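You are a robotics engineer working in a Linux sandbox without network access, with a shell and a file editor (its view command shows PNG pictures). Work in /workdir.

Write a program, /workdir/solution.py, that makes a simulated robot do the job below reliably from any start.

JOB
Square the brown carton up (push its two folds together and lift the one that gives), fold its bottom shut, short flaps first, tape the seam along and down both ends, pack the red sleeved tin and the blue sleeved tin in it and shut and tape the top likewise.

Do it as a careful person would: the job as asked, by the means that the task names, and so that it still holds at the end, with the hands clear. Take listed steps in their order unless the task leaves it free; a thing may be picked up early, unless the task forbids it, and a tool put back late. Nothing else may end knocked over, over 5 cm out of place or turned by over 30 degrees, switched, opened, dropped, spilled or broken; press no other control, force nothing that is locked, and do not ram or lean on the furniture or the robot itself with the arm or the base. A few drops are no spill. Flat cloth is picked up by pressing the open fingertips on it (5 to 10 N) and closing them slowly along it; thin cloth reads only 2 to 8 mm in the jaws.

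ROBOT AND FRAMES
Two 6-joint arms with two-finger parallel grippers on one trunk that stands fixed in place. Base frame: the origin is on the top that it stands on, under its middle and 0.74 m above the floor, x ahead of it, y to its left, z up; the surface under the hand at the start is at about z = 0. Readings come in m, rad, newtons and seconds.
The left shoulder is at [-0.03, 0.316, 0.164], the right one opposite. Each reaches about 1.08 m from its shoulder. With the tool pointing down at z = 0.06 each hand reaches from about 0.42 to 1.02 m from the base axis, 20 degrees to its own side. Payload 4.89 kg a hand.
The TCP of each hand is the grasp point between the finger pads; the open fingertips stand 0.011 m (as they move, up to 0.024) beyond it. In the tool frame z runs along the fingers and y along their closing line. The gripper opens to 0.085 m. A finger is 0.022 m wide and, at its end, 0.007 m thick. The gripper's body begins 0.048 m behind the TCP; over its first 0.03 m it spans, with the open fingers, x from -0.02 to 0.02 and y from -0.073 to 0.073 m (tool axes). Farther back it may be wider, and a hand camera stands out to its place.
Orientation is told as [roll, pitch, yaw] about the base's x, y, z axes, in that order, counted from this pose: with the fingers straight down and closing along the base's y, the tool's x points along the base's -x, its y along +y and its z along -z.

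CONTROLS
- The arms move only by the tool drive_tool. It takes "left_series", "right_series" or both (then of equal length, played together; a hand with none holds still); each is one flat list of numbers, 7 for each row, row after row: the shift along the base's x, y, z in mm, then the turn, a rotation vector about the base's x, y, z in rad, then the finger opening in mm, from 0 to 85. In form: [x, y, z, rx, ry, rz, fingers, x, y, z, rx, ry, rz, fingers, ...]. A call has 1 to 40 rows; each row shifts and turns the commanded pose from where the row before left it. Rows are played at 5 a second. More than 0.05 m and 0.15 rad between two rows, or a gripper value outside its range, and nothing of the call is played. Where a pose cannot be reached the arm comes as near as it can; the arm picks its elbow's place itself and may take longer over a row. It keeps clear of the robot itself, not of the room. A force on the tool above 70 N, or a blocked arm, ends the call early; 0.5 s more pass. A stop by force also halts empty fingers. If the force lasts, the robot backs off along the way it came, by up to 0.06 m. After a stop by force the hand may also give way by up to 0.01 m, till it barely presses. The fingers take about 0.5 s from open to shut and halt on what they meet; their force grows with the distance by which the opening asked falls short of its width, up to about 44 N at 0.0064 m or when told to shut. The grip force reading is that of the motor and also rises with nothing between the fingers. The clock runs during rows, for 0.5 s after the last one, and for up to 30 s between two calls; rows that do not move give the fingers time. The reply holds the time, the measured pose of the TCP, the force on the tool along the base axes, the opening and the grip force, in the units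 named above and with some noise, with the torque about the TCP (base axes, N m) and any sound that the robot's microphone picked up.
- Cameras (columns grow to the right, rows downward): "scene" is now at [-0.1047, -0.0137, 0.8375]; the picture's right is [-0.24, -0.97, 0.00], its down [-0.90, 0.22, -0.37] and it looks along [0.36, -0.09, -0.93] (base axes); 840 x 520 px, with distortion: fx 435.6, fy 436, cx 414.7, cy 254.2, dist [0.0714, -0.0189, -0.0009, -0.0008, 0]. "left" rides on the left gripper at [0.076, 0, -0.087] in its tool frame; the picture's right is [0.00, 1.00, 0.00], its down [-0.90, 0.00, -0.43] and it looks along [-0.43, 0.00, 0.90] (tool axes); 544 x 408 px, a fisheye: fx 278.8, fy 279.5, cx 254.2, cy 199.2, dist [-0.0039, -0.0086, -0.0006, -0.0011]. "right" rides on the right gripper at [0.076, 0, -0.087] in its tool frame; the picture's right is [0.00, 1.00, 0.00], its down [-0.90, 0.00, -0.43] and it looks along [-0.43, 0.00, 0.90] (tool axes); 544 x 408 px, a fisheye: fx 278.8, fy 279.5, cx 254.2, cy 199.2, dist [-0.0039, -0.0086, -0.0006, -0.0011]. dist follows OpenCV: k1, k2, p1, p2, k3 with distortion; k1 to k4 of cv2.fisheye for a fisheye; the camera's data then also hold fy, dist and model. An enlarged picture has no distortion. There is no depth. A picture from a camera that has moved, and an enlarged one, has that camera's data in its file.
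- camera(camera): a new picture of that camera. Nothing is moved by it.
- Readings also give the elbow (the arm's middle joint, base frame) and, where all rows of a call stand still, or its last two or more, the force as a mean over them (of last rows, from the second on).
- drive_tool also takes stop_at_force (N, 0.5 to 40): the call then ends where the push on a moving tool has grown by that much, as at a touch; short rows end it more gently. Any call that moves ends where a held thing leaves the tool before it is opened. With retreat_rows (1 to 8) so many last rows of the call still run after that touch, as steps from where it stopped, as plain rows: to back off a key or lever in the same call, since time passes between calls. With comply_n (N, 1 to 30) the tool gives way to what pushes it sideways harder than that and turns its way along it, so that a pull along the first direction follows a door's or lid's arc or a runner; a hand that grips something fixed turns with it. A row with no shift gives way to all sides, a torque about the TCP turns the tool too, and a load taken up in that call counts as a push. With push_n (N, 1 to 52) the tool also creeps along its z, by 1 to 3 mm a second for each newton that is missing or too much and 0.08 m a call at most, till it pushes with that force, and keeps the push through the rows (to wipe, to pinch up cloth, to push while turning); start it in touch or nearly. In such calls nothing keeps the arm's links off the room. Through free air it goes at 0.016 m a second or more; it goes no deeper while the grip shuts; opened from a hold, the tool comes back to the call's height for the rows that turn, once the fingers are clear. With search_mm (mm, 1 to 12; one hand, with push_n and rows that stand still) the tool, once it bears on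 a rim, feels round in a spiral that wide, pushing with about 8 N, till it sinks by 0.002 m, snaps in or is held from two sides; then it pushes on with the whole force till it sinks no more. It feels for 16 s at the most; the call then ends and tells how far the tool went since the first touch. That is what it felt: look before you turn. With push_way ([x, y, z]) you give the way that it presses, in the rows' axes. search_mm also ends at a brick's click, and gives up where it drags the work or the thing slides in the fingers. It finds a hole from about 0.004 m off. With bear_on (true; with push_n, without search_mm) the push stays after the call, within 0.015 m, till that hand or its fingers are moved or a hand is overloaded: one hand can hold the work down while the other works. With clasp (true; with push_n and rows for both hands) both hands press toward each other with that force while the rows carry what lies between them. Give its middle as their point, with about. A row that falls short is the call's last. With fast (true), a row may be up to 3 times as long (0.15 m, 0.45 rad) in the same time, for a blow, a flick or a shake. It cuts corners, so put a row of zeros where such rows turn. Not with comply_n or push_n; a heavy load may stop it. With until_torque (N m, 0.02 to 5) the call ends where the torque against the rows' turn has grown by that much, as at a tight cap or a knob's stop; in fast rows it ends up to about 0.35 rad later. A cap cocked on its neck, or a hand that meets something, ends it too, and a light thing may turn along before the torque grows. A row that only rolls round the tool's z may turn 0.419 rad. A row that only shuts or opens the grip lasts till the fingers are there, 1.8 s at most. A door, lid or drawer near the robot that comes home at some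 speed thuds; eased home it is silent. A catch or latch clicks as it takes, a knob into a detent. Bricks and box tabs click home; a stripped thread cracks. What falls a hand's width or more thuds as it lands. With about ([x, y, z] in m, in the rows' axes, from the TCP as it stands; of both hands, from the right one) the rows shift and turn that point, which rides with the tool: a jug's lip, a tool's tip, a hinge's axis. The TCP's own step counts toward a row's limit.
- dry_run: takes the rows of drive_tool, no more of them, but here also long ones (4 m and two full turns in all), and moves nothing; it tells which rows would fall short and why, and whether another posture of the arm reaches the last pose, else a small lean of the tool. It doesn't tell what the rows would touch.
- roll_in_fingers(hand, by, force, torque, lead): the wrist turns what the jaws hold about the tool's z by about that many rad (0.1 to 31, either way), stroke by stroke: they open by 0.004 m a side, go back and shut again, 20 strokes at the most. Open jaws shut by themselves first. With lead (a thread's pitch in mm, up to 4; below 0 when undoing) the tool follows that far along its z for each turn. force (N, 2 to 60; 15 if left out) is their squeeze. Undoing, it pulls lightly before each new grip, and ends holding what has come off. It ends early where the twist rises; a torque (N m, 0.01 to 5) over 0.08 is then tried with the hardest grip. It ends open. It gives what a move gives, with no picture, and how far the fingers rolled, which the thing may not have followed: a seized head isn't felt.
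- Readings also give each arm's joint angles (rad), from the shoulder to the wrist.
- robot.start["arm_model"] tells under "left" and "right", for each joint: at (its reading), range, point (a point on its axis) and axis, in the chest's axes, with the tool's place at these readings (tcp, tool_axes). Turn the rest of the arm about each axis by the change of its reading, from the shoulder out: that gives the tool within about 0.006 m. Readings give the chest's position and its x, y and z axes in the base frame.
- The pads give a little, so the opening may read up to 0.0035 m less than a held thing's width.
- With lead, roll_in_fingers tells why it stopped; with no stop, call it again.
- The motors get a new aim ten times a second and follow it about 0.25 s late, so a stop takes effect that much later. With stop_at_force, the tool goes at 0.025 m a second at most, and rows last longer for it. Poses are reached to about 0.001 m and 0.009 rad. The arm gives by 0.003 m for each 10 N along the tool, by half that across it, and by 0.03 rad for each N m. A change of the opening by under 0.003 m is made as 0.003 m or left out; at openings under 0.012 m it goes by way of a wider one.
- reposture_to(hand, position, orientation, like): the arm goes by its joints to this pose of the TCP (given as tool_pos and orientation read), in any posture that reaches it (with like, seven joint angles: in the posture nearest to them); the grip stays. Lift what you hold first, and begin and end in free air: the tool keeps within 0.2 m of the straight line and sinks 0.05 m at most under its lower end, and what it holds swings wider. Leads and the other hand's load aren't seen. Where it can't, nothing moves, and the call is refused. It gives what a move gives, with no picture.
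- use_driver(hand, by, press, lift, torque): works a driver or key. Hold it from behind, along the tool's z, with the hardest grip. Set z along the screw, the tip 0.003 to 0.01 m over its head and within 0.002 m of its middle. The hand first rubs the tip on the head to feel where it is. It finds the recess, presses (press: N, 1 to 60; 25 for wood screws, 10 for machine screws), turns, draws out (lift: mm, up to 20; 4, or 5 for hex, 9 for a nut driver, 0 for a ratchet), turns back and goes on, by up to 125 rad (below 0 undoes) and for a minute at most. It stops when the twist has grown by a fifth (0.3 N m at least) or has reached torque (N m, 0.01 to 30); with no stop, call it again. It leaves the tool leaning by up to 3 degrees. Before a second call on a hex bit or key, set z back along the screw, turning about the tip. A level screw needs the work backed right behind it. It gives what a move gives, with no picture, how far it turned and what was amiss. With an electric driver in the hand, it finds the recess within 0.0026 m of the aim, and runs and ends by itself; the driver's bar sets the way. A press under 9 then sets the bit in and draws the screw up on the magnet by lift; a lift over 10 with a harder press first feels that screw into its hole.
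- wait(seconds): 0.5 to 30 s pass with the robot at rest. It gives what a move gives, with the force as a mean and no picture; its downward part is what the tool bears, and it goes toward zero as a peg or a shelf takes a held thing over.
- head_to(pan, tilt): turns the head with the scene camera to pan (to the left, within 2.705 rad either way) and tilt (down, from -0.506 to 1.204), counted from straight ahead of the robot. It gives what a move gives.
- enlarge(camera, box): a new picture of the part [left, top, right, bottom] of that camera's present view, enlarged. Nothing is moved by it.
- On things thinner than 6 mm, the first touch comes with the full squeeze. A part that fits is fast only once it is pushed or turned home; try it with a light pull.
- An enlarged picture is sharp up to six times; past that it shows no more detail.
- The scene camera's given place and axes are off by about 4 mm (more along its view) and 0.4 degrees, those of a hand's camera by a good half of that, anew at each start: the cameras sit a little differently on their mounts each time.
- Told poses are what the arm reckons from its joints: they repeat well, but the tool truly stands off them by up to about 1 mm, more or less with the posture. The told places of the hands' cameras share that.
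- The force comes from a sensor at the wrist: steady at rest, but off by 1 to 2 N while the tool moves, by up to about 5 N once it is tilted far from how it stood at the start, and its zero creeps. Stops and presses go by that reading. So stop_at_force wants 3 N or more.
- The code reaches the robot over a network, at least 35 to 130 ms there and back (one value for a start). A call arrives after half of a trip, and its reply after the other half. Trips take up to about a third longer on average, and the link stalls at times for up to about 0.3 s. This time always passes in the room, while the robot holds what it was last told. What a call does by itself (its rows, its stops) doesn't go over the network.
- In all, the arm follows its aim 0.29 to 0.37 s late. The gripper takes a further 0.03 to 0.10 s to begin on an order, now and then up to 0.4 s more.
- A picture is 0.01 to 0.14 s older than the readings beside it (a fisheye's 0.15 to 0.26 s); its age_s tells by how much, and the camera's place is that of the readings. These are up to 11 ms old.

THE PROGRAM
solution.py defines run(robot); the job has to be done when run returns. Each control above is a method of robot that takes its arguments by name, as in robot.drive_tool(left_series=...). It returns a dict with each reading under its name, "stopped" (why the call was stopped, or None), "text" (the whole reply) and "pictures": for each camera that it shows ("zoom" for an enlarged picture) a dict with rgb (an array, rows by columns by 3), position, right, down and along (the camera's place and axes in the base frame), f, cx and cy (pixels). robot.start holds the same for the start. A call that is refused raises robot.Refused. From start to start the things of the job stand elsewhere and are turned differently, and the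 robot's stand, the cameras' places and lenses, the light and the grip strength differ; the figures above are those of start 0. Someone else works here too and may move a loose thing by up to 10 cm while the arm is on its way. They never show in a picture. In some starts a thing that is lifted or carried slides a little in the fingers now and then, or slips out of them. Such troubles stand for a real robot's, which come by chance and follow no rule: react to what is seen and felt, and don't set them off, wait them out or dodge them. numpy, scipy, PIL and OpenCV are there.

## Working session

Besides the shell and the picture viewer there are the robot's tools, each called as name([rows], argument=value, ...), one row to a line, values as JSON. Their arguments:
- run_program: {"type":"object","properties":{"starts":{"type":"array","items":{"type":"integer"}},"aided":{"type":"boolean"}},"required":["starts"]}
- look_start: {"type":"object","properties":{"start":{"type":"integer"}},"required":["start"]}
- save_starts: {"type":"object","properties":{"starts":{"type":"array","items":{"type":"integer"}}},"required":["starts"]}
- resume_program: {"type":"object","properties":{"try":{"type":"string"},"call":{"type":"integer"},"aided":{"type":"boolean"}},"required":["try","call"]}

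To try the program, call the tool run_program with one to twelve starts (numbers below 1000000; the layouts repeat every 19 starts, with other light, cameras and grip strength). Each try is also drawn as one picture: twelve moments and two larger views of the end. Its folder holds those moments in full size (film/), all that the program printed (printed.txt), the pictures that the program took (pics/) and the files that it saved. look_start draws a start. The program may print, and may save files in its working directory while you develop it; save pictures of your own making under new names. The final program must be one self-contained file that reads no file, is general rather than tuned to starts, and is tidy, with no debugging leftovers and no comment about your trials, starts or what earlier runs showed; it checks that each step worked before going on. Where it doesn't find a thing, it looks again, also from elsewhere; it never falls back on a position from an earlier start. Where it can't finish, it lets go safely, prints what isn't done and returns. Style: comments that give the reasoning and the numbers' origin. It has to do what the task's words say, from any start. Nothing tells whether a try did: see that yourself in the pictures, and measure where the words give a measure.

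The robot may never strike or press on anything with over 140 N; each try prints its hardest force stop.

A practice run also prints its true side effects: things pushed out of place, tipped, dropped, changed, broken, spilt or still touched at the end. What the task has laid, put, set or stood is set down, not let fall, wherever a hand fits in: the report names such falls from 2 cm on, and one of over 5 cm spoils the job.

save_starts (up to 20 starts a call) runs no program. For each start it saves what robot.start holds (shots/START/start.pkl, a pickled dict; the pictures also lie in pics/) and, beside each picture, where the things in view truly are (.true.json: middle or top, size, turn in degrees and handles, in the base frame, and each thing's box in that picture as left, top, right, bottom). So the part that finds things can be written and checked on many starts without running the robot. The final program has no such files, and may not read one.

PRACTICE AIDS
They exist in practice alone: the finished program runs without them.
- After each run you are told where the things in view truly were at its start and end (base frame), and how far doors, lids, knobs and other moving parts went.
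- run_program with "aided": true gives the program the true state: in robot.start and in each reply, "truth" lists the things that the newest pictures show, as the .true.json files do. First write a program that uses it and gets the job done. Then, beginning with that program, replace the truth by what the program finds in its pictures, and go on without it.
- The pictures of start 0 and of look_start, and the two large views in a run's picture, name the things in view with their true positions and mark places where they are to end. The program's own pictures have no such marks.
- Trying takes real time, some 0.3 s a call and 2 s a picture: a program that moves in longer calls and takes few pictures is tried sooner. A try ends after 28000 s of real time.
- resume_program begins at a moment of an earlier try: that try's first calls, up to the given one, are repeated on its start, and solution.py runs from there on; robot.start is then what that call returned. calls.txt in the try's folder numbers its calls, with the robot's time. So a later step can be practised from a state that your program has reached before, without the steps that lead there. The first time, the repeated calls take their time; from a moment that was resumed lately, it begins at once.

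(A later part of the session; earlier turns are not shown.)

```bash
cd /workdir; tail -32 runs/059_start32/log.txt | grep -v '^3.. .*enlarge' | cut -c1-260; python - <<'E'
import sys; sys.path.insert(0,'/workdir/dev')
from see import *
F=sorted(glob.glob('runs/059_start32/pics/*.png')); print(F)
sheet([cv2.imread(f)[...,::-1] for f in F[-11:]],4,400)
E
```

```text
  rooms [17, 17]
297 begin:581/travel:575 t=780 |l p[208,51,127] F[-0.7,-0.7,3.3] M[0.46,-0.33,0.1] w59.5
298 begin:581/travel:575 t=785 |r p[315,-204,138] F[-0.9,-2.5,-0.1] M[0.3,-0.14,-0.09] w0.0
299 check_in_place:1765/glance:1123 t=785 camera scene
  find_box (259 -78 114.4) up0 [0, 0, 0, 0] a90 err(1 2 0.4) 0.72
300 _c:2346/_clasp:2336 t=786 |l p[217,31,107] F[-0.8,-0.4,3.6] M[0.47,-0.33,0.14] w59.5 |r p[306,-187,118] F[-0.8,-2.0,0.2] M[0.23,-0.15,-0.08] w0.0
301 _c:2346/_clasp:2337 t=789 |l p[224,14,107] F[-4.0,5.4,4.3] M[0.29,-0.42,-0.02] w60.0 |r p[298,-171,118] F[3.0,-8.9,0.1] M[0.24,-0.13,-0.1] w0.0
302 _c:2346/_clasp:2339 t=791 |l p[224,14,126] F[-3.6,5.2,3.6] M[0.21,-0.35,-0.1] w60.0 |r p[299,-171,136] F[2.5,-8.2,-2.0] M[0.18,-0.18,-0.11] w0.0
    3 [('', [0.221, -0.011, 0.12], 87, -66.0), ('back wall', [0.288, -0.149, 0.121], None, None), ('left wall', [0.253, -0.076, 0.222], None, None), ('right wall', [0.257, -0.085, 0.019], None, None)]
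304 _c:2346/_clasp:2341 t=791 camera left
305 _c:2346/_clasp:2341 t=791 camera right
306 _c:2346/_clasp:2339 t=793 |l p[223,13,135] F[-4.4,5.9,2.5] M[0.16,-0.25,-0.06] w60.0 |r p[299,-171,142] F[2.8,-8.4,-2.1] M[0.19,-0.18,-0.1] w0.0
    5 [('', [0.216, -0.014, 0.123], 86, -28.0), ('back wall', [0.289, -0.149, 0.128], None, None), ('left wall', [0.245, -0.078, 0.227], None, None), ('right wall', [0.26, -0.086, 0.024], None, None)]
308 _c:2346/_clasp:2339 t=794 |l p[222,12,136] F[-4.5,6.4,1.5] M[0.12,-0.18,-0.02] w60.0 |r p[300,-171,142] F[2.6,-8.5,-1.3] M[0.18,-0.2,-0.12] w0.0
    7 [('', [0.216, -0.015, 0.119], 85, 8.0), ('back wall', [0.29, -0.15, 0.127], None, None), ('left wall', [0.227, -0.086, 0.221], None, None)]
310 _c:2346/_clasp:2341 t=794 camera left
311 _c:2346/_clasp:2341 t=794 camera right
312 _c:2346/_clasp:2339 t=796 |l p[220,11,127] F[-2.4,5.7,3.4] M[0.22,-0.11,0.22] w60.0 |r p[300,-171,132] F[1.1,-7.7,0.1] M[0.19,-0.17,-0.08] w0.0
    9 [('', [0.219, -0.013, 0.113], 86, 16.0), ('back wall', [0.29, -0.149, 0.117], None, None), ('left wall', [0.219, -0.092, 0.21], None, None)]
314 _c:2346/_clasp:2339 t=798 |l p[218,10,112] F[-2.4,5.1,3.3] M[0.07,-0.11,0.13] w60.0 |r p[300,-171,116] F[1.3,-6.0,2.2] M[0.28,-0.14,-0.12] w0.0
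    11 [('', [0.223, -0.01, 0.112], 88, 16.0), ('back wall', [0.29, -0.148, 0.112], None, None), ('left wall', [0.231, -0.086, 0.21], None, None)]
316 _c:2346/_clasp:2339 t=800 |l p[215,8,89] F[-2.7,4.3,0.4] M[0.08,-0.02,0.12] w60.0 |r p[300,-171,94] F[1.1,-5.9,1.8] M[0.18,-0.11,-0.05] w0.0
    13 [('', [0.23, -0.007, 0.105], 88, -65.0), ('back wall', [0.294, -0.146, 0.104], None, None), ('right wall', [0.263, -0.08, 0.002], None, None), ('left wall', [0.26, -0.074, 0.206], None, None)]
318 _c:2346/_clasp:2339 t=802 |l p[214,7,65] F[-2.7,4.8,3.2] M[0.08,-0.11,0.11] w60.0 |r p[301,-171,68] F[1.3,-6.1,2.4] M[0.26,-0.14,-0.1] w0.0
    15 [('', [0.231, -0.005, 0.103], 87, -66.0), ('back wall', [0.294, -0.145, 0.104], None, None), ('left wall', [0.261, -0.071, 0.205], None, None)]
['runs/059_start32/pics/343_zoom.png', 'runs/059_start32/pics/347_scene.png', 'runs/059_start32/pics/351_zoom.png', 'runs/059_start32/pics/352_left.png', 'runs/059_start32/pics/353_right.png', 'runs/059_start32/pics/355_zoom.png', 'runs/059_start32/pics/357_zoom.png', 'runs/059_start32/pics/358_left.png', 'runs/059_start32/pics/359_right.png', 'runs/059_start32/pics/361_zoom.png', 'runs/059_start32/pics/363_zoom.png', 'runs/059_start32/pics/365_zoom.png', 'runs/059_start32/pics/367_zoom.png']
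```

View /workdir/v/a.png

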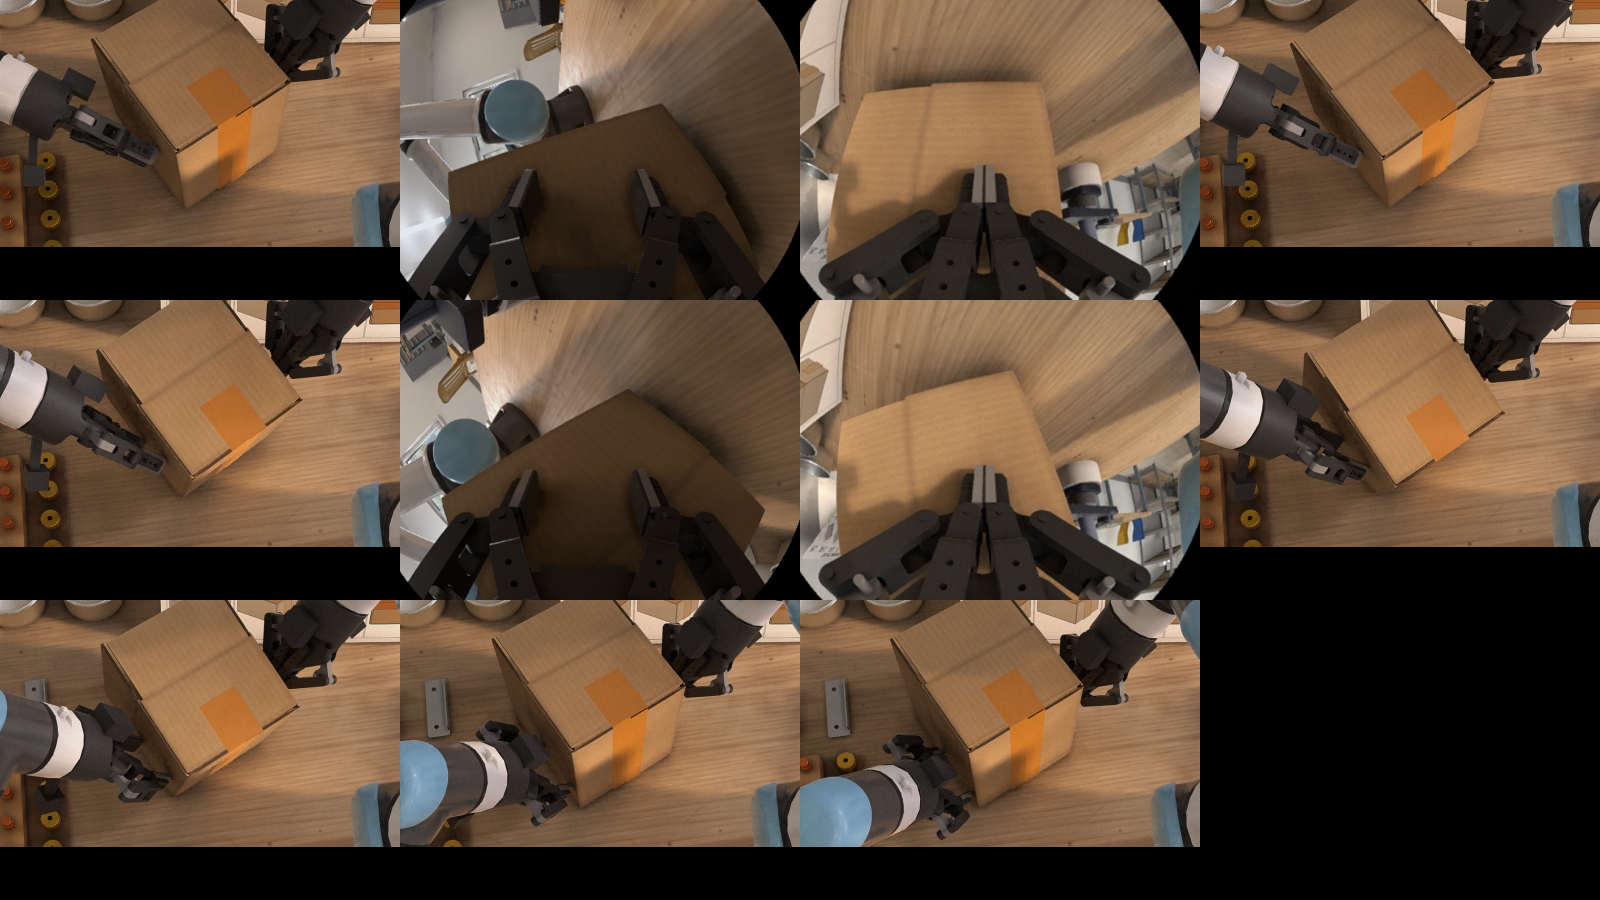

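```bash
cd /workdir
cat /tmp/ed1.py; cat dev/kall.sh; python - <<'E'
import sys,time; sys.path.insert(0,'/workdir/dev')
from see import *
pts=np.random.rand(500,8,48,4)[...,:3]; f=S.on_table(0.1,0.2,30); h=np.array([.1,.1,.1])
def bd(points,frame,half):
    x,y,z=np.moveaxis(np.abs(S.apply(S.inverse(frame),points))-half,-1,0)
    return np.sqrt(sum(np.maximum(b,0)**2 for b in(x,y,z)))+np.minimum(np.maximum(np.maximum(x,y),z),0)
def bd2(points,frame,half):
    local=np.swapaxes(frame[...,:3,:3],-1,-2)@np.swapaxes(points-frame[...,None,:3,3],-1,-2)
    beyond=np.abs(local)-half[:,None]
    return np.sqrt((np.maximum(beyond,0)**2).sum(-2))+np.minimum(beyond.max(-2),0)
for g in(S.block_distance,bd,bd2):
    t=time.time()
    for _ in range(20): r=g(pts,f,h)
    print(time.time()-t,r.sum())
E
```

```text
import re
def sub(f,a,b,n=1):
    p='/workdir/src/'+f; s=open(p).read()
    assert s.count(a)>=1,(f,a[:70]); assert n==0 or s.count(a)==n,(f,s.count(a),a[:70])
    open(p,'w').write(s.replace(a,b))
def cut(f,a,b,new):
    """replace from the start of a up to (not including) b"""
    p='/workdir/src/'+f; s=open(p).read(); assert s.count(a)==1,(f,s.count(a),a[:60]); i=s.index(a); j=s.index(b,i+1) if b else len(s)
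    open(p,'w').write(s[:i]+new+s[j:])
#!/bin/bash
cd /workdir; L=${@:-0 1 3 4 5 6 7 8 9 10 11 12 13 14 15 16 17 18}
echo $L | tr ' ' '\n' | OMP_NUM_THREADS=1 xargs -P2 -n1 python dev/kmock.py 2>&1 | sort -n | sed 's/np.float64//g' | cut -c1-${W:-400}
0.10158586502075195 130278.79735843162
0.16379761695861816 130278.79735843162
0.16662931442260742 130278.79735843162
```

```bash
cd /workdir && cp -r src /tmp/src_058 && python - <<'E'
exec(open('/tmp/ed1.py').read())
A,B,C,D,E='a_geo.py','b_arm.py','c_things.py','d_see.py','e_job.py'
cut(A,'def block_distance','def ball_distance','''def block_distance(points, frame, half):
    """Distance of points from a block given by its middle's pose (or a stack of poses) and half sizes; below 0 inside."""
    x, y, z = (np.abs(points @ axis[..., None] - dot(frame[..., None, None, :3, 3], axis[..., None, None, :]))[..., 0] - size
               for axis, size in zip(np.moveaxis(frame[..., :3, :3], -1, 0), half))
    return np.sqrt(sum(np.maximum(beyond, 0) ** 2 for beyond in (x, y, z))) + np.minimum(np.maximum(np.maximum(x, y), z), 0)


def carried(blocks, steps):
    """Blocks that go along with a move, by a step for each of its poses."""
    return [(np.array(steps) @ frame, half) for frame, half in blocks]


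''')
sub(B,'room[..., part > 1].min(-1))   # base and shoulder cannot give way','room[..., part > 0].min(-1))   # the base cannot give way')

# moving: may start against something
sub(E,'''        move.moved, move.room = laid_out(frames, balls), min(move.room, self.floor_room(frames, balls, [name]).min())
''','''        room = self.floor_room(frames, balls, [name])
        move.moved, move.room = laid_out(frames, balls), min(move.room, room[np.argmax(room > 0):].min())   # it may start in touch
''')
cut(E,'    def squaring_site(','    def closing(','''    def squaring_sites(self):
        sites = [on_table(*site) for site in product(sweep(0.18, 0.33, 0.015), sweep(-0.24, 0.14, 0.02), (-90, -83, -76, -68, -60, -100))]
        return np.array(sites)[self.floor_room(sites, footprint(FIXED_FOLD - 0.02, GIVING_FOLD + 0.02, FLAT_HALF_WIDTH), ["mounts"]) > 0.015]

    def squaring_site(self, flat, taping_site, others=()):
        """Whether the flat carton is to stay or lie at another site, how far it is to slide as it opens, and the moves up to the taping site."""
        candidates = list(product([flat, *others], (0, 0.04, -0.04, 0.08, -0.08, -0.12)))
        pairs = [self.squaring(*candidate) for candidate in candidates]
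        with self.supposing(carton=[(np.array([giving.way for _, giving in pairs]), UPPER_WALL)]):
            room = np.min([self.cell.rate(arm, moves, 0.05, work="carton") for arm, moves in zip(self.cell.arms, zip(*pairs))], 0)
        ends = np.array([site @ pose(X * slide) for site, slide in candidates])
        room = np.minimum(room, self.floor_room(ends, footprint(FIXED_FOLD - 0.04, INNER[0], FLAT_HALF_WIDTH), ["mounts", "carton"]))
        # Best of all it stays where it is, and ends near the taping site.
        cost = [0.3 * norm(end[:3, 3] - taping_site[:3, 3]) + 0.1 * abs(slide) + 0.04 * (site is not flat)
                + 0.1 * norm(site[:3, 3] - flat[:3, 3]) for end, (site, slide) in zip(ends, candidates)]
        order = np.argsort(cost - 6 * np.minimum(room, PLENTY))

        def moves_of(k):
            box = lying_box(ends[k])
            with self.supposing(without=["carton"]):
                fixed, giving = self.together(*pairs[k])
                rolls = self.rolling(box, X, -1, half_way(box, taping_site))
                fixed.moved = laid_out([blend(flat, candidates[k][0], share) for share in (0.5, 1)] + [ends[k]], CARTON_POINTS)
                return [fixed, giving, *rolls, self.steering(Box(rolls[0].way), taping_site)]

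        chosen, moves = self.best(order[room[order] > 0], moves_of, "to square the carton", 100)
        return candidates[chosen], moves

    # ---- moves

''')
cut(E,'''    @staticmethod
    def squaring(''','''    @staticmethod
    def floor_way''','''    @staticmethod
    def squaring(flat, slide, first=2):
        """The outlines of both hands' moves in squaring from this angle on, the carton sliding lengthwise between them."""
        slid = flat @ pose(X * slide)
        stations = [(flat, max(first, angle)) for angle in (0, 0, 45, 60)] + [(slid, max(first, angle)) for angle in (65, 90, 105, 135)]
        fixed = [fixed_fold_hand(flat, 0.012, 0.06), fixed_fold_hand(flat, 0.012), *[fixed_fold_hand(frame, 0) for frame, _ in stations[2:5]],
                 *[fixed_fold_hand(slid, gap, height, 25) for gap, height in ((0.003, 0.0095), (0.05, 0.06), (0.05, 0.15))]]
        giving = [giving_fold_hand(flat, first, 0.012, 0.05), giving_fold_hand(flat, first, 0.012, 0),
                  *[giving_fold_hand(frame, angle, 0, 0) for frame, angle in stations[2:]]]
        return Move(fixed), Move(giving, [frame @ pose(2 * INNER[1] * (X * cos(angle) + Z * sin(angle))) for frame, angle in stations])

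    def together(self, fixed, giving):
        """Rate the two moves of squaring. The upper wall rises to the height of the arms' shoulders."""
        with self.supposing(without=["box"], carton=[(np.array(giving.way), UPPER_WALL)]):
            return self.cell.choose_pair([fixed], 0.05, [giving], 0.05, "carton")

''')
sub(C,'''FLAT_MIDDLE = (FIXED_FOLD + GIVING_FOLD) / 2
''','''FLAT_MIDDLE = (FIXED_FOLD + GIVING_FOLD) / 2
UPPER_WALL = np.array([INNER[0] - 0.01, FLAT_HALF_WIDTH, 2 * CARD])   # half sizes, with its flaps, short of the hands at its ends
''')
# rolling
sub(E,'''        # The box is lifted 12 mm, turned with its lowest corner at that height, and set down.
''','''        # The box is lifted, turned and set down. It may lag behind the hand, so it never sinks while it turns.
''')
sub(E,'''        frames[:, 2, 3] += np.pad(np.full(13, 0.012), 1) - [box.lowest(frame) for frame in frames]
''','''        frames[:, 2, 3] -= [box.lowest(frame) for frame in frames]
        frames[1:-1, 2, 3] = np.maximum.accumulate(frames[1:-1, 2, 3]) + 0.012
''')
sub(E,'''            with self.supposing(box=box.solid()), suppress(Trouble):
''','''            with self.supposing(box=carried(box.solid(), frames[np.pad(range(len(frames)), 2, "edge")] @ inverse(box.frame))), suppress(Trouble):
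''')
cut(E,'''        def moves_of(arm):
            with self.supposing(box=box.blocks()):''','''        self.moving(move, way, footprint(-OUTER[0]''','''        def moves_of(arm):
            moves = [Move([drawn_back(ground @ grip, 0.06), *[place @ grip for place in way], drawn_back(site @ grip, 0.06)]) for grip in grips]
            return [self.cell.choose(arm, moves, opening, work="box")]

        with self.supposing(box=carried(box.blocks(), [ground, *way, site] @ inverse(ground))):
            move, = self.best(self.cell.arms, moves_of, "to take the box by a flap")[1]
''')
sub(E,'def taping(self, box, grip):','def taping(self, box, grip=TAPING_GRIP):')
sub(E,'self.taping(box, TAPING_GRIP), *self.short','self.taping(box), *self.short')
sub(E,'_, ahead, behind = self.plan.taping(box, TAPING_GRIP)','ahead = self.plan.taping(box)[1]')
sub(E,'''        if not is_near(grip, TAPING_GRIP, 0.012, 6):
            raise Trouble("the gun has slid in the fingers")
''','''        if not is_near(grip, TAPING_GRIP, 0.012, 10):   # farther, and the pads are no longer full on the handle
            raise Trouble("the gun has slid in the fingers")
        behind = self.plan.taping(box, grip)[2]
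''')
sub(E,'''            (self.squaring_site, self.slide), squaring = plan.squaring_site(self.places["carton"], self.taping_site)
''','''            (self.squaring_site, slide), squaring = plan.squaring_site(self.places["carton"], self.taping_site, plan.squaring_sites())
            self.rolling_site = lying_box(self.squaring_site @ pose(X * slide))
''')
sub(E,'self.squaring_site = self.slide = self.taping_site','self.squaring_site = self.rolling_site = self.taping_site')
cut(E,'''    @staticmethod
    def will_do''','    def drag_carton','''    @staticmethod
    def will_do(place, site, moves_of):
        """Whether a place has room for the moves that are to be made there; at the site itself any room has to do."""
        with suppress(Trouble):
            return least_room(*moves_of()) > (0 if is_at(place, site) else 0.006)

    def carton_is_placed(self):
        flat = self.places.get("carton")
        return self.box or self.will_do(flat, self.squaring_site, lambda: self.plan.squaring_site(flat, self.taping_site)[1])

''')
cut(E,'    def box_is_placed','    def steer(','''    def box_is_placed(self, moves_of):
        ground = self.box.ground()
        return is_near(ground, self.taping_site, 0.025, 10) and self.will_do(ground, self.taping_site, lambda: moves_of(self.box))

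''')
sub(E,'''        slide = 0 if self.box else self.slide   # a carton''','''        slide = 0 if self.box else self.plan.squaring_site(flat, self.taping_site)[0][1]   # a carton''')
sub(E,'''        fixed, giving = self.plan.squaring(flat, slide, first)
        with self.plan.supposing(without=["carton", "box"]):
            cell.choose_pair([fixed], 0.05, [giving], 0.05, "carton")
''','''        fixed, giving = self.plan.together(*self.plan.squaring(flat, slide, first))
''')
sub(E,'fixed_fold_hand(slid, 0.015, 0.012, 25), fixed.poses[-1]]}','fixed_fold_hand(slid, 0.015, 0.012, 25), *fixed.poses[-2:]]}')
sub(E,'''        start = lying_box(self.squaring_site @ pose(X * self.slide))
        self.roll(X, -1, start.frame, half_way(start, self.taping_site))''','''        self.roll(X, -1, self.rolling_site.frame, half_way(self.rolling_site, self.taping_site))''')
cut(E,'''        unloaded = self.left.force - self.right.force
''','    def stand_bottom_up','''        turner = max(pair, key=lambda move: move.opening)
        arm, pivot = turner.arm, cell.other(turner.arm)
        outward = unit((turner.poses[1] - turner.poses[2])[:3, 3])
        unloaded, untwisted, apart_force = arm.force, arm.torque, arm.force - pivot.force
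        cell.play(pair, 2, 3, 0.003, settle=True)
        if (arm.force - pivot.force - apart_force) @ outward / 2 < 1.5:
            raise Trouble("the hands missed the box")
        # On one fingertip alone the box would lag far behind the turn, so the hand tilts until both bear.
        tips, axis, tilts = fingertip(arm.aim[:3, :3], turner.opening, -outward), np.cross(arm.aim[:3, 1], outward), []
        while len(tilts) < 8 and len(set(tilts)) < 2:
            push = arm.force - unloaded
            tipping = (arm.torque - untwisted - np.cross(arm.aim[:3, :3] @ tips, push)) @ axis
            if abs(tipping) < 0.04 + 0.012 * abs(push @ outward):   # 0.04 N m is the sensor's noise
                break
            tilts.append(0.7 * np.sign(tipping))
            cell.drive({arm: [placed(tips, apply(arm.aim, tips), turn(axis, tilts[-1]) @ arm.aim[:3, :3])]}, settle=True)
        turner.poses = list(turner.poses @ inverse(turner.poses[2]) @ arm.aim)
        self.set_box(box.but(frame=pair[0].way), box)
        for first, last, step in ((3, -3, 0.015), (-3, -1, 0.005), (-1, None, 0.02)):
            cell.play(pair, first, last, step)

''')
sub(E,'cell.play(pair, 2, -3, 0.006)\n        cell.wait(2)','cell.play(pair, 2, -3, 0.005, guard=20)   # a crease takes less than 10 N\n        cell.wait(2)')
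cut(E,'''        ready = tins, (self.box_is_placed''','''        return [("square the carton"''','''
        def at_site(name, moves_of, holds, action):
            return name, tins, (partial(self.box_is_placed, moves_of), self.steer), gun, (holds, action)

        def closing(name, end):
            return [at_site(f"fold the {name}'s short flaps", self.plan.closing, lambda: min(self.box.folded[:2]) > 45, self.fold_short_flaps),
                    at_site(f"fold the {name}'s long flaps", self.plan.long_folding, lambda: min(self.box.folded[2:]) > 40, self.fold_long_flaps),
                    at_site(f"tape the {name}", self.plan.taping, lambda: end in self.box.shut, self.tape)]

        def packing(name, corner):
            return at_site(f"pack the {name}", lambda box: [self.plan.packing(box, corner)], lambda: name in self.packed, partial(self.pack, name, corner))

''')
# box prior
sub(D,'''    def __init__(self, *groups):
        self.groups, self.pieces = groups, sum(len(points) for _, (points, _) in groups)
''','''    def __init__(self, *groups, possible=lambda frames: True):
        self.groups, self.pieces = groups, sum(len(points) for _, (points, _) in groups)
        self.possible = possible   # tells the poses where the thing can be at all
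''')
sub(D,'        return total / count\n','        return total / count * self.possible(frames)\n')
sub(D,'''def box_outline(box, picture):
    """The box's edges that its own walls and flaps do not hide in a picture."""
''','''def box_outline(box, picture, clutter=None):
    """The box's edges that its own walls and flaps do not hide in a picture. Clutter has edges everywhere, but the box cannot be in it."""
    def possible(frames):
        return clutter is None or map_value(clutter, apply(frames, (OUTER - 0.025) * list(product((1, 0, -1), repeat=3)))).all(-1)

''')
sub(D,'unit(np.cross(along, sight))[~hidden])))','unit(np.cross(along, sight))[~hidden])), possible=possible)')
sub(D,'def fit_box(picture, box, reach=(0, 0)):','def fit_box(picture, box, reach=(0, 0), clutter=None):')
sub(D,'frame, score = box_outline(box, picture).refine','frame, score = box_outline(box, picture, clutter).refine')
sub(D,'''def best_fit(picture, shapes, *reach):
    return max((fit_box(picture, shape, *reach) for''','''def best_fit(picture, shapes, *search):
    return max((fit_box(picture, shape, *search) for''')
sub(D,'def find_box(picture, shapes):','def find_box(picture, shapes, clutter):')
sub(D,'best_fit(picture, shapes, (0.12, 35))','best_fit(picture, shapes, (0.12, 35), clutter)')
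sub(D,'box, score = find_box(picture, shapes)','box, score = find_box(picture, shapes, self.cell.clutter)')
sub(E,'find_box(picture, [self.box, *self.shapes])','find_box(picture, [self.box, *self.shapes], self.cell.clutter)',2)
E
sed -i 's/def find_box(picture,shapes):/def find_box(picture,shapes,c):/; s/r=_fb(picture,shapes);/r=_fb(picture,shapes,c);/; s/,job.slide,/,_mm(job.rolling_site.frame),/; s/d\[.shapes.\]=\[_bx(b) for b in job.shapes\]$/&; d["rolling_site"]=job.rolling_site and _bx(job.rolling_site)/; s/job.shapes=\[_ub(b) for b in job.shapes\]$/&; job.rolling_site=job.rolling_site and _ub(job.rolling_site)/' dev/spy.py
python - <<'E'
p='/workdir/dev/kmock.py'; s=open(p).read()
s=s.replace("sense squaring_site slide gun_spot","sense squaring_site rolling_site gun_spot")
s=s.replace("job.__dict__.update(pickle.load(open(cache,'rb'))); continue","job.__dict__.update(pickle.load(open(cache,'rb'))); job.rolling_site=S.Box(job.rolling_site); continue")
s=s.replace("pickle.dump({x:getattr(job,x) for x in keys},","pickle.dump({**{x:getattr(job,x) for x in keys},'rolling_site':job.rolling_site.frame},")
s=s.replace("P(job.squaring_site)+[job.slide]","P(job.squaring_site)+P(job.rolling_site.frame)[1:2]")
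s=s.replace("""        j.packed|=set(j.missing())
""","""        j.packed|=set(j.missing())
        if seed is not None:   # things end a little off
            if j.box and j.shapes and np.abs(j.box.frame-j.shapes[0].frame).max()>1e-6 or j.box and 'carton' in j.places:
                j.box=j.box.but(frame=S.shifted(j.box.frame,rng.normal(0,[0.004,0.004,1.8])[None])[0])
            elif not j.box and j.places['carton'] is j.squaring_site: j.set_place('carton',S.shifted(j.places['carton'],rng.normal(0,[0.005,0.004,2.5])[None])[0])
""")
s=s.replace("""    def attempt""","XX")
s=s.replace("""    job=S.Job(rob); t0=time.time(); out=''
""","""    job=S.Job(rob); t0=time.time(); out=''; acts=[]; a0=job.attempt
    job.attempt=lambda a: (acts.append(getattr(a,'__name__','pack')),a0(a))
""")
s=s.replace("'sim %.0f cpu %.0f'%(rob.t,time.time()-t0),","'sim %.0f cpu %.0f'%(rob.t,time.time()-t0),'n%d'%len(acts),{a:acts.count(a) for a in acts if acts.count(a)>2} or '',")
open(p,'w').write(s)
E
time dev/kall.sh
```

```text
0  OK sim 837 cpu 48 n19   W[0.32,-0.02,55.0] S[0.32,-0.14,-90.0,-0.14] T[0.33,-0.04,25.0]+1 gun[0.18,-0.2,135.0,True] 20s ['gunway24', 'gunway32']  
1  OK sim 755 cpu 16 n17   W[0.29,-0.0,45.0] S[0.3,0.14,-100.0,0.06] T[0.29,-0.0,45.0]+1 gun[0.38,-0.38,-120.0,True] 5s   
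3  OK sim 787 cpu 30 n17   W[0.29,-0.0,45.0] S[0.29,-0.04,-76.0,-0.04] T[0.29,-0.0,45.0]+1 gun[0.24,-0.24,165.0,True] 17s ['gunway24']  
4  OK sim 814 cpu 26 n18   W[0.34,-0.07,45.0] S[0.33,-0.16,-90.0,-0.2] T[0.28,-0.08,25.0]+1 gun[0.24,-0.32,180.0,True] 12s ['gunway24', 'gunway16']  
5  OK sim 912 cpu 84 n21   W[0.36,-0.07,55.0] S[0.23,-0.1,-76.0,-0.1] T[0.28,-0.08,25.0]+1 gun[0.18,-0.2,135.0,False] 27s ['gunway32', 'gunway48', 'gunway0'] {'e the carton': 1} 
6  FAIL plan: Trouble('no room to square the carton') [('choose_sites', 1388), ('squaring_site', 1000), ('best', 886)] sim 7 cpu 24 n0     
7  OK sim 817 cpu 32 n18   W[0.34,-0.07,45.0] S[0.32,-0.12,-83.0,-0.2] T[0.33,-0.12,25.0]+1 gun[0.24,-0.32,180.0,True] 16s ['gunway24']  
8  OK sim 808 cpu 29 n18   W[0.34,-0.07,45.0] S[0.25,-0.1,-68.0,-0.17] T[0.33,-0.12,25.0]+1 gun[0.24,-0.32,180.0,True] 14s ['gunway24']  
9  OK sim 765 cpu 30 n17   W[0.29,-0.0,45.0] S[0.3,-0.02,-83.0,-0.02] T[0.29,-0.0,45.0]+1 gun[0.18,-0.22,150.0,True] 17s ['gunway16', 'gunway32']  
10  OK sim 757 cpu 22 n17   W[0.29,-0.0,45.0] S[0.3,0.08,-90.0,0.0] T[0.29,-0.0,45.0]+1 gun[0.38,-0.38,-120.0,True] 10s ['gunway16']  
11  OK sim 817 cpu 62 n18   W[0.34,-0.07,45.0] S[0.32,-0.12,-83.0,-0.2] T[0.33,-0.12,5.0]+1 gun[0.32,-0.34,-150.0,True] 16s ['gunway0']  
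12  OK sim 793 cpu 30 n17   W[0.29,-0.0,45.0] S[0.28,-0.08,-76.0,-0.08] T[0.29,-0.0,45.0]+1 gun[0.24,-0.24,165.0,True] 15s ['gunway24', 'gunway40']  
13  OK sim 907 cpu 95 n21   W[0.32,-0.02,55.0] S[0.19,-0.06,-68.0,-0.1] T[0.26,-0.08,25.0]+1 gun[0.18,-0.2,135.0,False] 16s ['gunway0'] {'e the carton': 3, 'it bottom up': 1} [("fold the bottom's long flaps", ['fold_long_flaps', 'play'], (-0.012, 'fingers-Ofingers', 'left'))]
14  FAIL plan: Trouble('no room to square the carton') [('choose_sites', 1388), ('squaring_site', 1000), ('best', 886)] sim 7 cpu 14 n0     
15  OK sim 788 cpu 29 n17   W[0.29,-0.0,45.0] S[0.25,-0.08,-68.0,-0.08] T[0.29,-0.0,45.0]+1 gun[0.24,-0.24,165.0,True] 16s ['gunway24']  
16  OK sim 783 cpu 30 n17   W[0.29,-0.0,45.0] S[0.29,-0.04,-76.0,-0.04] T[0.29,-0.0,45.0]+1 gun[0.24,-0.24,165.0,True] 16s ['gunway24']  
17  OK sim 790 cpu 31 n17   W[0.29,-0.0,45.0] S[0.26,-0.08,-76.0,-0.08] T[0.29,-0.0,45.0]+1 gun[0.24,-0.24,165.0,True] 16s ['gunway32', 'gunway24']  
18  OK sim 890 cpu 87 n21   W[0.29,-0.0,45.0] S[0.19,-0.02,-68.0,-0.09] T[0.28,-0.04,25.0]+1 gun[0.18,-0.2,150.0,False] 12s ['gunway0']  
real	6m38.056s
user	11m31.579s
sys	0m23.753s
```

```bash
cd /workdir && cat /tmp/m1.py | head -40; cat > /tmp/s1.py <<'E'
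import sys; sys.path.insert(0,'/tmp')
from k1 import *
from collections import Counter
for k in map(int,sys.argv[1:]):
    c,places=cell_for(k); P=S.Planner(c); c.blocks['gun']=S.blocks_of('gun',places['gun'])
    W=P.taping_site(places['gun'])[0]
    sites=P.squaring_sites(); cand=list(product(sites,(0,0.04,-0.04,0.08,-0.08,-0.12)))
    pairs=[P.squaring(*x) for x in cand]
    with P.supposing(carton=[(np.array([g.way for _,g in pairs]),S.UPPER_WALL)]):
        r=np.array([c.rate(a,m,0.05,work='carton') for a,m in zip(c.arms,zip(*pairs))])
    ends=np.array([s@S.pose(X*d) for s,d in cand])
    fl=P.floor_room(ends,S.footprint(S.FIXED_FOLD-0.04,0.1,0.125),['mounts'])
    room=np.minimum(r.min(0),fl); print(k,'W',mm(W),len(sites),(room>0).sum())
    for i in np.argsort(-room)[:14]:
        f,g=pairs[i]
        with P.supposing(carton=[(np.array(g.way),S.UPPER_WALL)]):
            o=why(c,c.left,f.poses,0.05,work='carton')+' | '+why(c,c.right,g.poses,0.05,work='carton')
        box=S.lying_box(ends[i])
        try: t=S.least_room(*P.together(f,g))*1000
        except S.Trouble: t=-99
        try:
            ro=P.rolling(box,X,-1,S.half_way(box,W)); o+=' roll %.0f'%(S.least_room(*ro)*1000)
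            o+=' steer %.0f'%(P.steering(S.Box(ro[0].way),W).room*1000)
        except S.Trouble as e: o+=' '+str(e)
        print('  ',mm(cand[i][0]),cand[i][1],'fl%.0f t%.0f'%(fl[i]*1000,t),o)
E
OMP_NUM_THREADS=1 python /tmp/s1.py 5 6 & OMP_NUM_THREADS=1 python /tmp/s1.py 13 14 > /tmp/o2; wait; cat /tmp/o2; python /tmp/m1.py 5 6 13 14
```

```text
import sys; sys.path.insert(0,'dev')
from see import *
ims=[]
for k in map(int,sys.argv[1:]):
    places,bench,clutter=pickle.load(open('dev/surv/%d.pkl'%k,'rb'))
    xs=np.arange(0.62,-0.12,-0.002); ys=np.arange(0.45,-0.95,-0.002); P=np.stack(list(np.meshgrid(xs,ys,indexing='ij'))+[np.zeros((len(xs),len(ys)))+0.005],-1)
    im=np.full(P.shape[:2]+(3,),235,'u1'); im[S.map_value(clutter,P)<=0]=(150,150,150)
    for b in bench: im[S.block_distance(P,*b)<0.004]=(60,60,60)
    for b in S.MOUNTS: im[S.block_distance(P,*b)<0.002]=(80,120,200)
    for n,p in places.items():
        for b in S.blocks_of(n,p): im[S.block_distance(P,*b)<0.003]={'gun':(220,120,40),'carton':(170,130,80),'red tin':(200,0,0),'blue tin':(0,0,200)}[n]
    for x in np.arange(0,0.61,0.1): im[int(round((0.62-x)/0.002))]//=2
    for y in np.arange(-0.9,0.41,0.1): im[:,int(round((0.45-y)/0.002))]//=2
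    cv2.putText(im,str(k),(10,30),0,1,(255,0,0),2); ims.append(im)
sheet(ims,2,700)
5 W (365 -74 55.0) 265 1
   (235 -100 -76.0) 0 fl15 t1 cam-clutter@5:1 block-carton@5:24 | upper-carton@3:20 j3@1:25 roll 12 steer 18
   (207 -100 -68.0) 0 fl5 t-99 links-clutter@5:8 links-post@5:8 | upper-carton@3:20 j3@1:34 roll 2 steer 18
   (262 -100 -83.0) 0 fl30 t-99 cam-clutter@5:-0 block-carton@5:24 | w1-base@1:13 j3@1:19 roll 16 steer 18
   (262 -80 -83.0) 0.04 fl39 t-99 links-clutter@1:-0 block-carton@5:24 | w1-base@1:8 j3@1:19 roll 11 steer 18
   (262 -120 -83.0) 0 fl43 t-99 cam-clutter@5:-0 block-carton@5:24 | upper-carton@3:11 j3@1:21 roll 5 steer 18
   (262 -120 -83.0) -0.04 fl10 t-99 links-clutter@5:-10 block-carton@5:24 | upper-carton@3:11 j3@1:21 roll 19 steer 18
   (262 -80 -83.0) 0 fl10 t-99 links-clutter@5:-10 block-carton@5:24 | w1-base@1:8 j3@1:19 roll 20 steer 18
   (221 -100 -76.0) 0 fl15 t-99 links-clutter@5:3 block-carton@5:24 | upper-carton@3:6 w1-base@1:16 roll 2 steer 18
   (194 -100 -68.0) 0 fl5 t-99 links-post@5:-4 links-clutter@5:8 | upper-carton@3:7 j3@1:28 the arms have no room to roll the box
   (289 -140 -90.0) -0.04 fl28 t-99 cam-clutter@5:-0 block-carton@5:24 | w1-base@1:-2 upper-carton@3:5 roll 15 steer 18
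   (289 -140 -90.0) 0 fl27 t-99 cam-clutter@5:-0 block-carton@5:24 | w1-base@1:-2 upper-carton@3:5 roll 12 steer 18
   (262 -100 -83.0) 0.04 fl38 t-99 cam-clutter@5:-0 block-carton@5:24 | upper-carton@4:7 w1-base@1:13 roll 1 steer 18
   (235 -120 -76.0) -0.04 fl0 t-99 links-clutter@5:-10 j3@6:21 | upper-carton@3:6 j3@1:27 roll 15 steer 18
   (235 -120 -76.0) 0 fl35 t-99 cam-clutter@5:1 block-carton@5:24 | upper-carton@3:6 j3@1:27 the arms have no room to roll the box
6 W (305 -130 55.0) 199 0
   (289 -140 -90.0) 0 fl25 t-99 cam-clutter@5:-0 block-carton@5:24 | w1-base@1:-2 upper-carton@3:5 roll 9 steer 30
   (262 -120 -83.0) -0.04 fl0 t-99 links-clutter@5:-14 block-carton@5:24 | upper-carton@3:11 j3@1:21 roll 5 steer 25
   (289 -140 -90.0) -0.08 fl0 t-99 links-clutter@5:-14 block-carton@5:24 | w1-base@1:-2 upper-carton@3:5 the arms have no room to roll the box
   (289 -140 -90.0) -0.12 fl0 t-99 links-clutter@5:-14 block-carton@5:24 | w1-base@1:-2 upper-carton@3:5 the arms have no room to roll the box
   (262 -120 -83.0) 0 fl5 t-99 links-clutter@5:-14 block-carton@5:24 | upper-carton@3:11 j3@1:21 roll 12 steer 30
   (289 -140 -90.0) -0.04 fl0 t-99 links-clutter@5:-14 block-carton@5:24 | w1-base@1:-2 upper-carton@3:5 roll 8 steer 30
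   (262 -120 -83.0) -0.08 fl0 t-99 links-clutter@5:-14 w1-base@6:18 | upper-carton@3:11 j3@1:21 the arms have no room to roll the box
   (289 -120 -90.0) -0.12 fl0 t-99 links-clutter@5:-14 block-carton@5:24 | w1-base@1:-16 j3@1:15 the arms have no room to roll the box
   (289 -120 -90.0) 0 fl5 t-99 links-clutter@5:-13 block-carton@5:24 | w1-base@1:-16 j3@1:15 roll 12 steer 30
   (289 -120 -90.0) -0.04 fl0 t-99 links-clutter@5:-14 block-carton@5:24 | w1-base@1:-16 j3@1:15 roll 5 steer 25
   (289 -120 -90.0) -0.08 fl0 t-99 links-clutter@5:-14 block-carton@5:24 | w1-base@1:-16 j3@1:15 the arms have no room to roll the box
   (262 -140 -83.0) -0.08 fl0 t-99 links-clutter@5:-14 block-carton@5:24 | upper-carton@3:-0 j3@1:23 roll 5 steer 20
   (262 -140 -83.0) -0.04 fl0 t-99 links-clutter@5:-14 block-carton@5:24 | upper-carton@3:-0 j3@1:23 roll 5 steer 30
   (262 -140 -83.0) 0 fl25 t-99 links-clutter@5:-2 block-carton@5:24 | upper-carton@3:-0 j3@1:23 roll 3 steer 30
13 W (320 -18 55.0) 279 1
   (194 -60 -68.0) 0.04 fl50 t3 cam-clutter@5:3 links-post@5:10 | upper-carton@4:26 j3@1:28 roll 1 steer 21
   (221 -40 -76.0) 0.04 fl49 t-99 cam-clutter@5:-0 j3@6:21 | w1-base@1:17 j3@1:20 roll 21 steer 21
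   (221 -40 -76.0) 0.08 fl52 t-99 links-clutter@1:4 block-carton@5:24 | upper-carton@4:16 w1-base@1:17 roll 5 steer 21
   (180 -60 -68.0) 0.04 fl50 t-99 links-post@5:-2 cam-clutter@5:12 | upper-carton@4:13 j3@1:23 the arms have no room to roll the box
   (180 -80 -68.0) 0 fl35 t-99 links-post@2:-10 w2-upper@6:-3 | upper-carton@3:11 j3@1:22 the arms have no room to roll the box
   (194 -60 -68.0) 0.08 fl61 t-99 links-post@2:11 links-clutter@1:23 | upper-carton@4:11 j3@1:28 roll 1 steer 21
   (207 -40 -76.0) 0.04 fl45 t-99 cam-clutter@5:-0 w2-upper@6:12 | w1-base@1:-17 j3@1:15 roll 13 steer 21
   (207 -40 -76.0) 0.08 fl66 t-99 links-clutter@1:4 block-carton@5:24 | w1-base@1:-17 upper-carton@4:2 roll 4 steer 21
   (248 -20 -83.0) 0.04 fl41 t-99 links-clutter@1:-8 block-carton@5:24 | w1-base@1:-19 j3@1:14 roll 13 steer 21
   (248 -20 -83.0) 0.08 fl44 t-99 links-clutter@1:-8 block-carton@5:24 | w1-base@1:-19 j3@1:14 roll 14 steer 21
   (207 -80 -76.0) 0 fl45 t-99 cam-clutter@5:-0 w2-upper@6:5 | w1-base@1:-21 upper-carton@3:8 roll 10 steer 21
   (207 -60 -76.0) 0.04 fl65 t-99 cam-clutter@5:-0 block-carton@5:24 | w1-base@1:-21 upper-carton@4:6 roll 9 steer 21
   (180 -100 -68.0) 0 fl55 t-99 links-post@1:-16 block-carton@5:24 | upper-carton@3:-4 links-shoulder@2:16 the arms have no room to roll the box
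   (180 -60 -68.0) 0.08 fl75 t-99 links-post@2:1 links-clutter@1:23 | upper-carton@4:-2 j3@1:23 the arms have no room to roll the box
14 W (320 -18 55.0) 267 1
   (194 -80 -68.0) 0 fl35 t1 w2-upper@6:1 links-post@2:2 | upper-carton@3:24 j3@1:28 the arms have no room to roll the box
   (221 -60 -76.0) 0.04 fl44 t-99 cam-clutter@5:-0 block-carton@5:24 | w1-base@1:13 j3@1:19 roll 11 steer 21
   (221 -80 -76.0) 0 fl46 t-99 cam-clutter@5:-0 w2-upper@6:19 | w1-base@1:12 j3@1:19 roll 14 steer 21
   (221 -40 -76.0) 0.04 fl43 t-99 cam-clutter@5:-0 j3@6:21 | w1-base@1:17 j3@1:20 roll 20 steer 21
   (221 -40 -76.0) 0.08 fl35 t-99 links-clutter@1:4 block-carton@5:24 | upper-carton@4:16 w1-base@1:17 roll 5 steer 21
   (180 -60 -68.0) 0.04 fl50 t-99 links-post@5:-2 cam-clutter@5:12 | upper-carton@4:13 j3@1:23 the arms have no room to roll the box
   (180 -80 -68.0) 0 fl35 t-99 links-post@2:-10 w2-upper@6:-3 | upper-carton@3:11 j3@1:22 the arms have no room to roll the box
   (194 -80 -68.0) 0.04 fl58 t-99 links-post@2:2 cam-clutter@5:13 | upper-carton@4:9 j3@1:28 the arms have no room to roll the box
   (221 -100 -76.0) 0 fl54 t-99 cam-clutter@5:-0 block-carton@5:24 | upper-carton@3:6 w1-base@1:16 roll 1 steer 21
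   (194 -100 -68.0) 0 fl55 t-99 links-post@5:-4 cam-clutter@5:13 | upper-carton@3:7 j3@1:28 the arms have no room to roll the box
   (221 -80 -76.0) 0.04 fl45 t-99 cam-clutter@5:5 block-carton@5:24 | upper-carton@4:5 w1-base@1:12 roll 1 steer 21
   (207 -40 -76.0) 0.08 fl49 t-99 links-clutter@1:4 block-carton@5:24 | w1-base@1:-17 upper-carton@4:2 roll 3 steer 21
   (207 -40 -76.0) 0.04 fl45 t-99 cam-clutter@5:-0 w2-upper@6:12 | w1-base@1:-17 j3@1:15 roll 13 steer 21
   (221 -60 -76.0) 0.08 fl36 t-99 cam-clutter@5:20 block-carton@5:24 | upper-carton@4:2 w1-base@1:13 the arms have no room to roll the box
```

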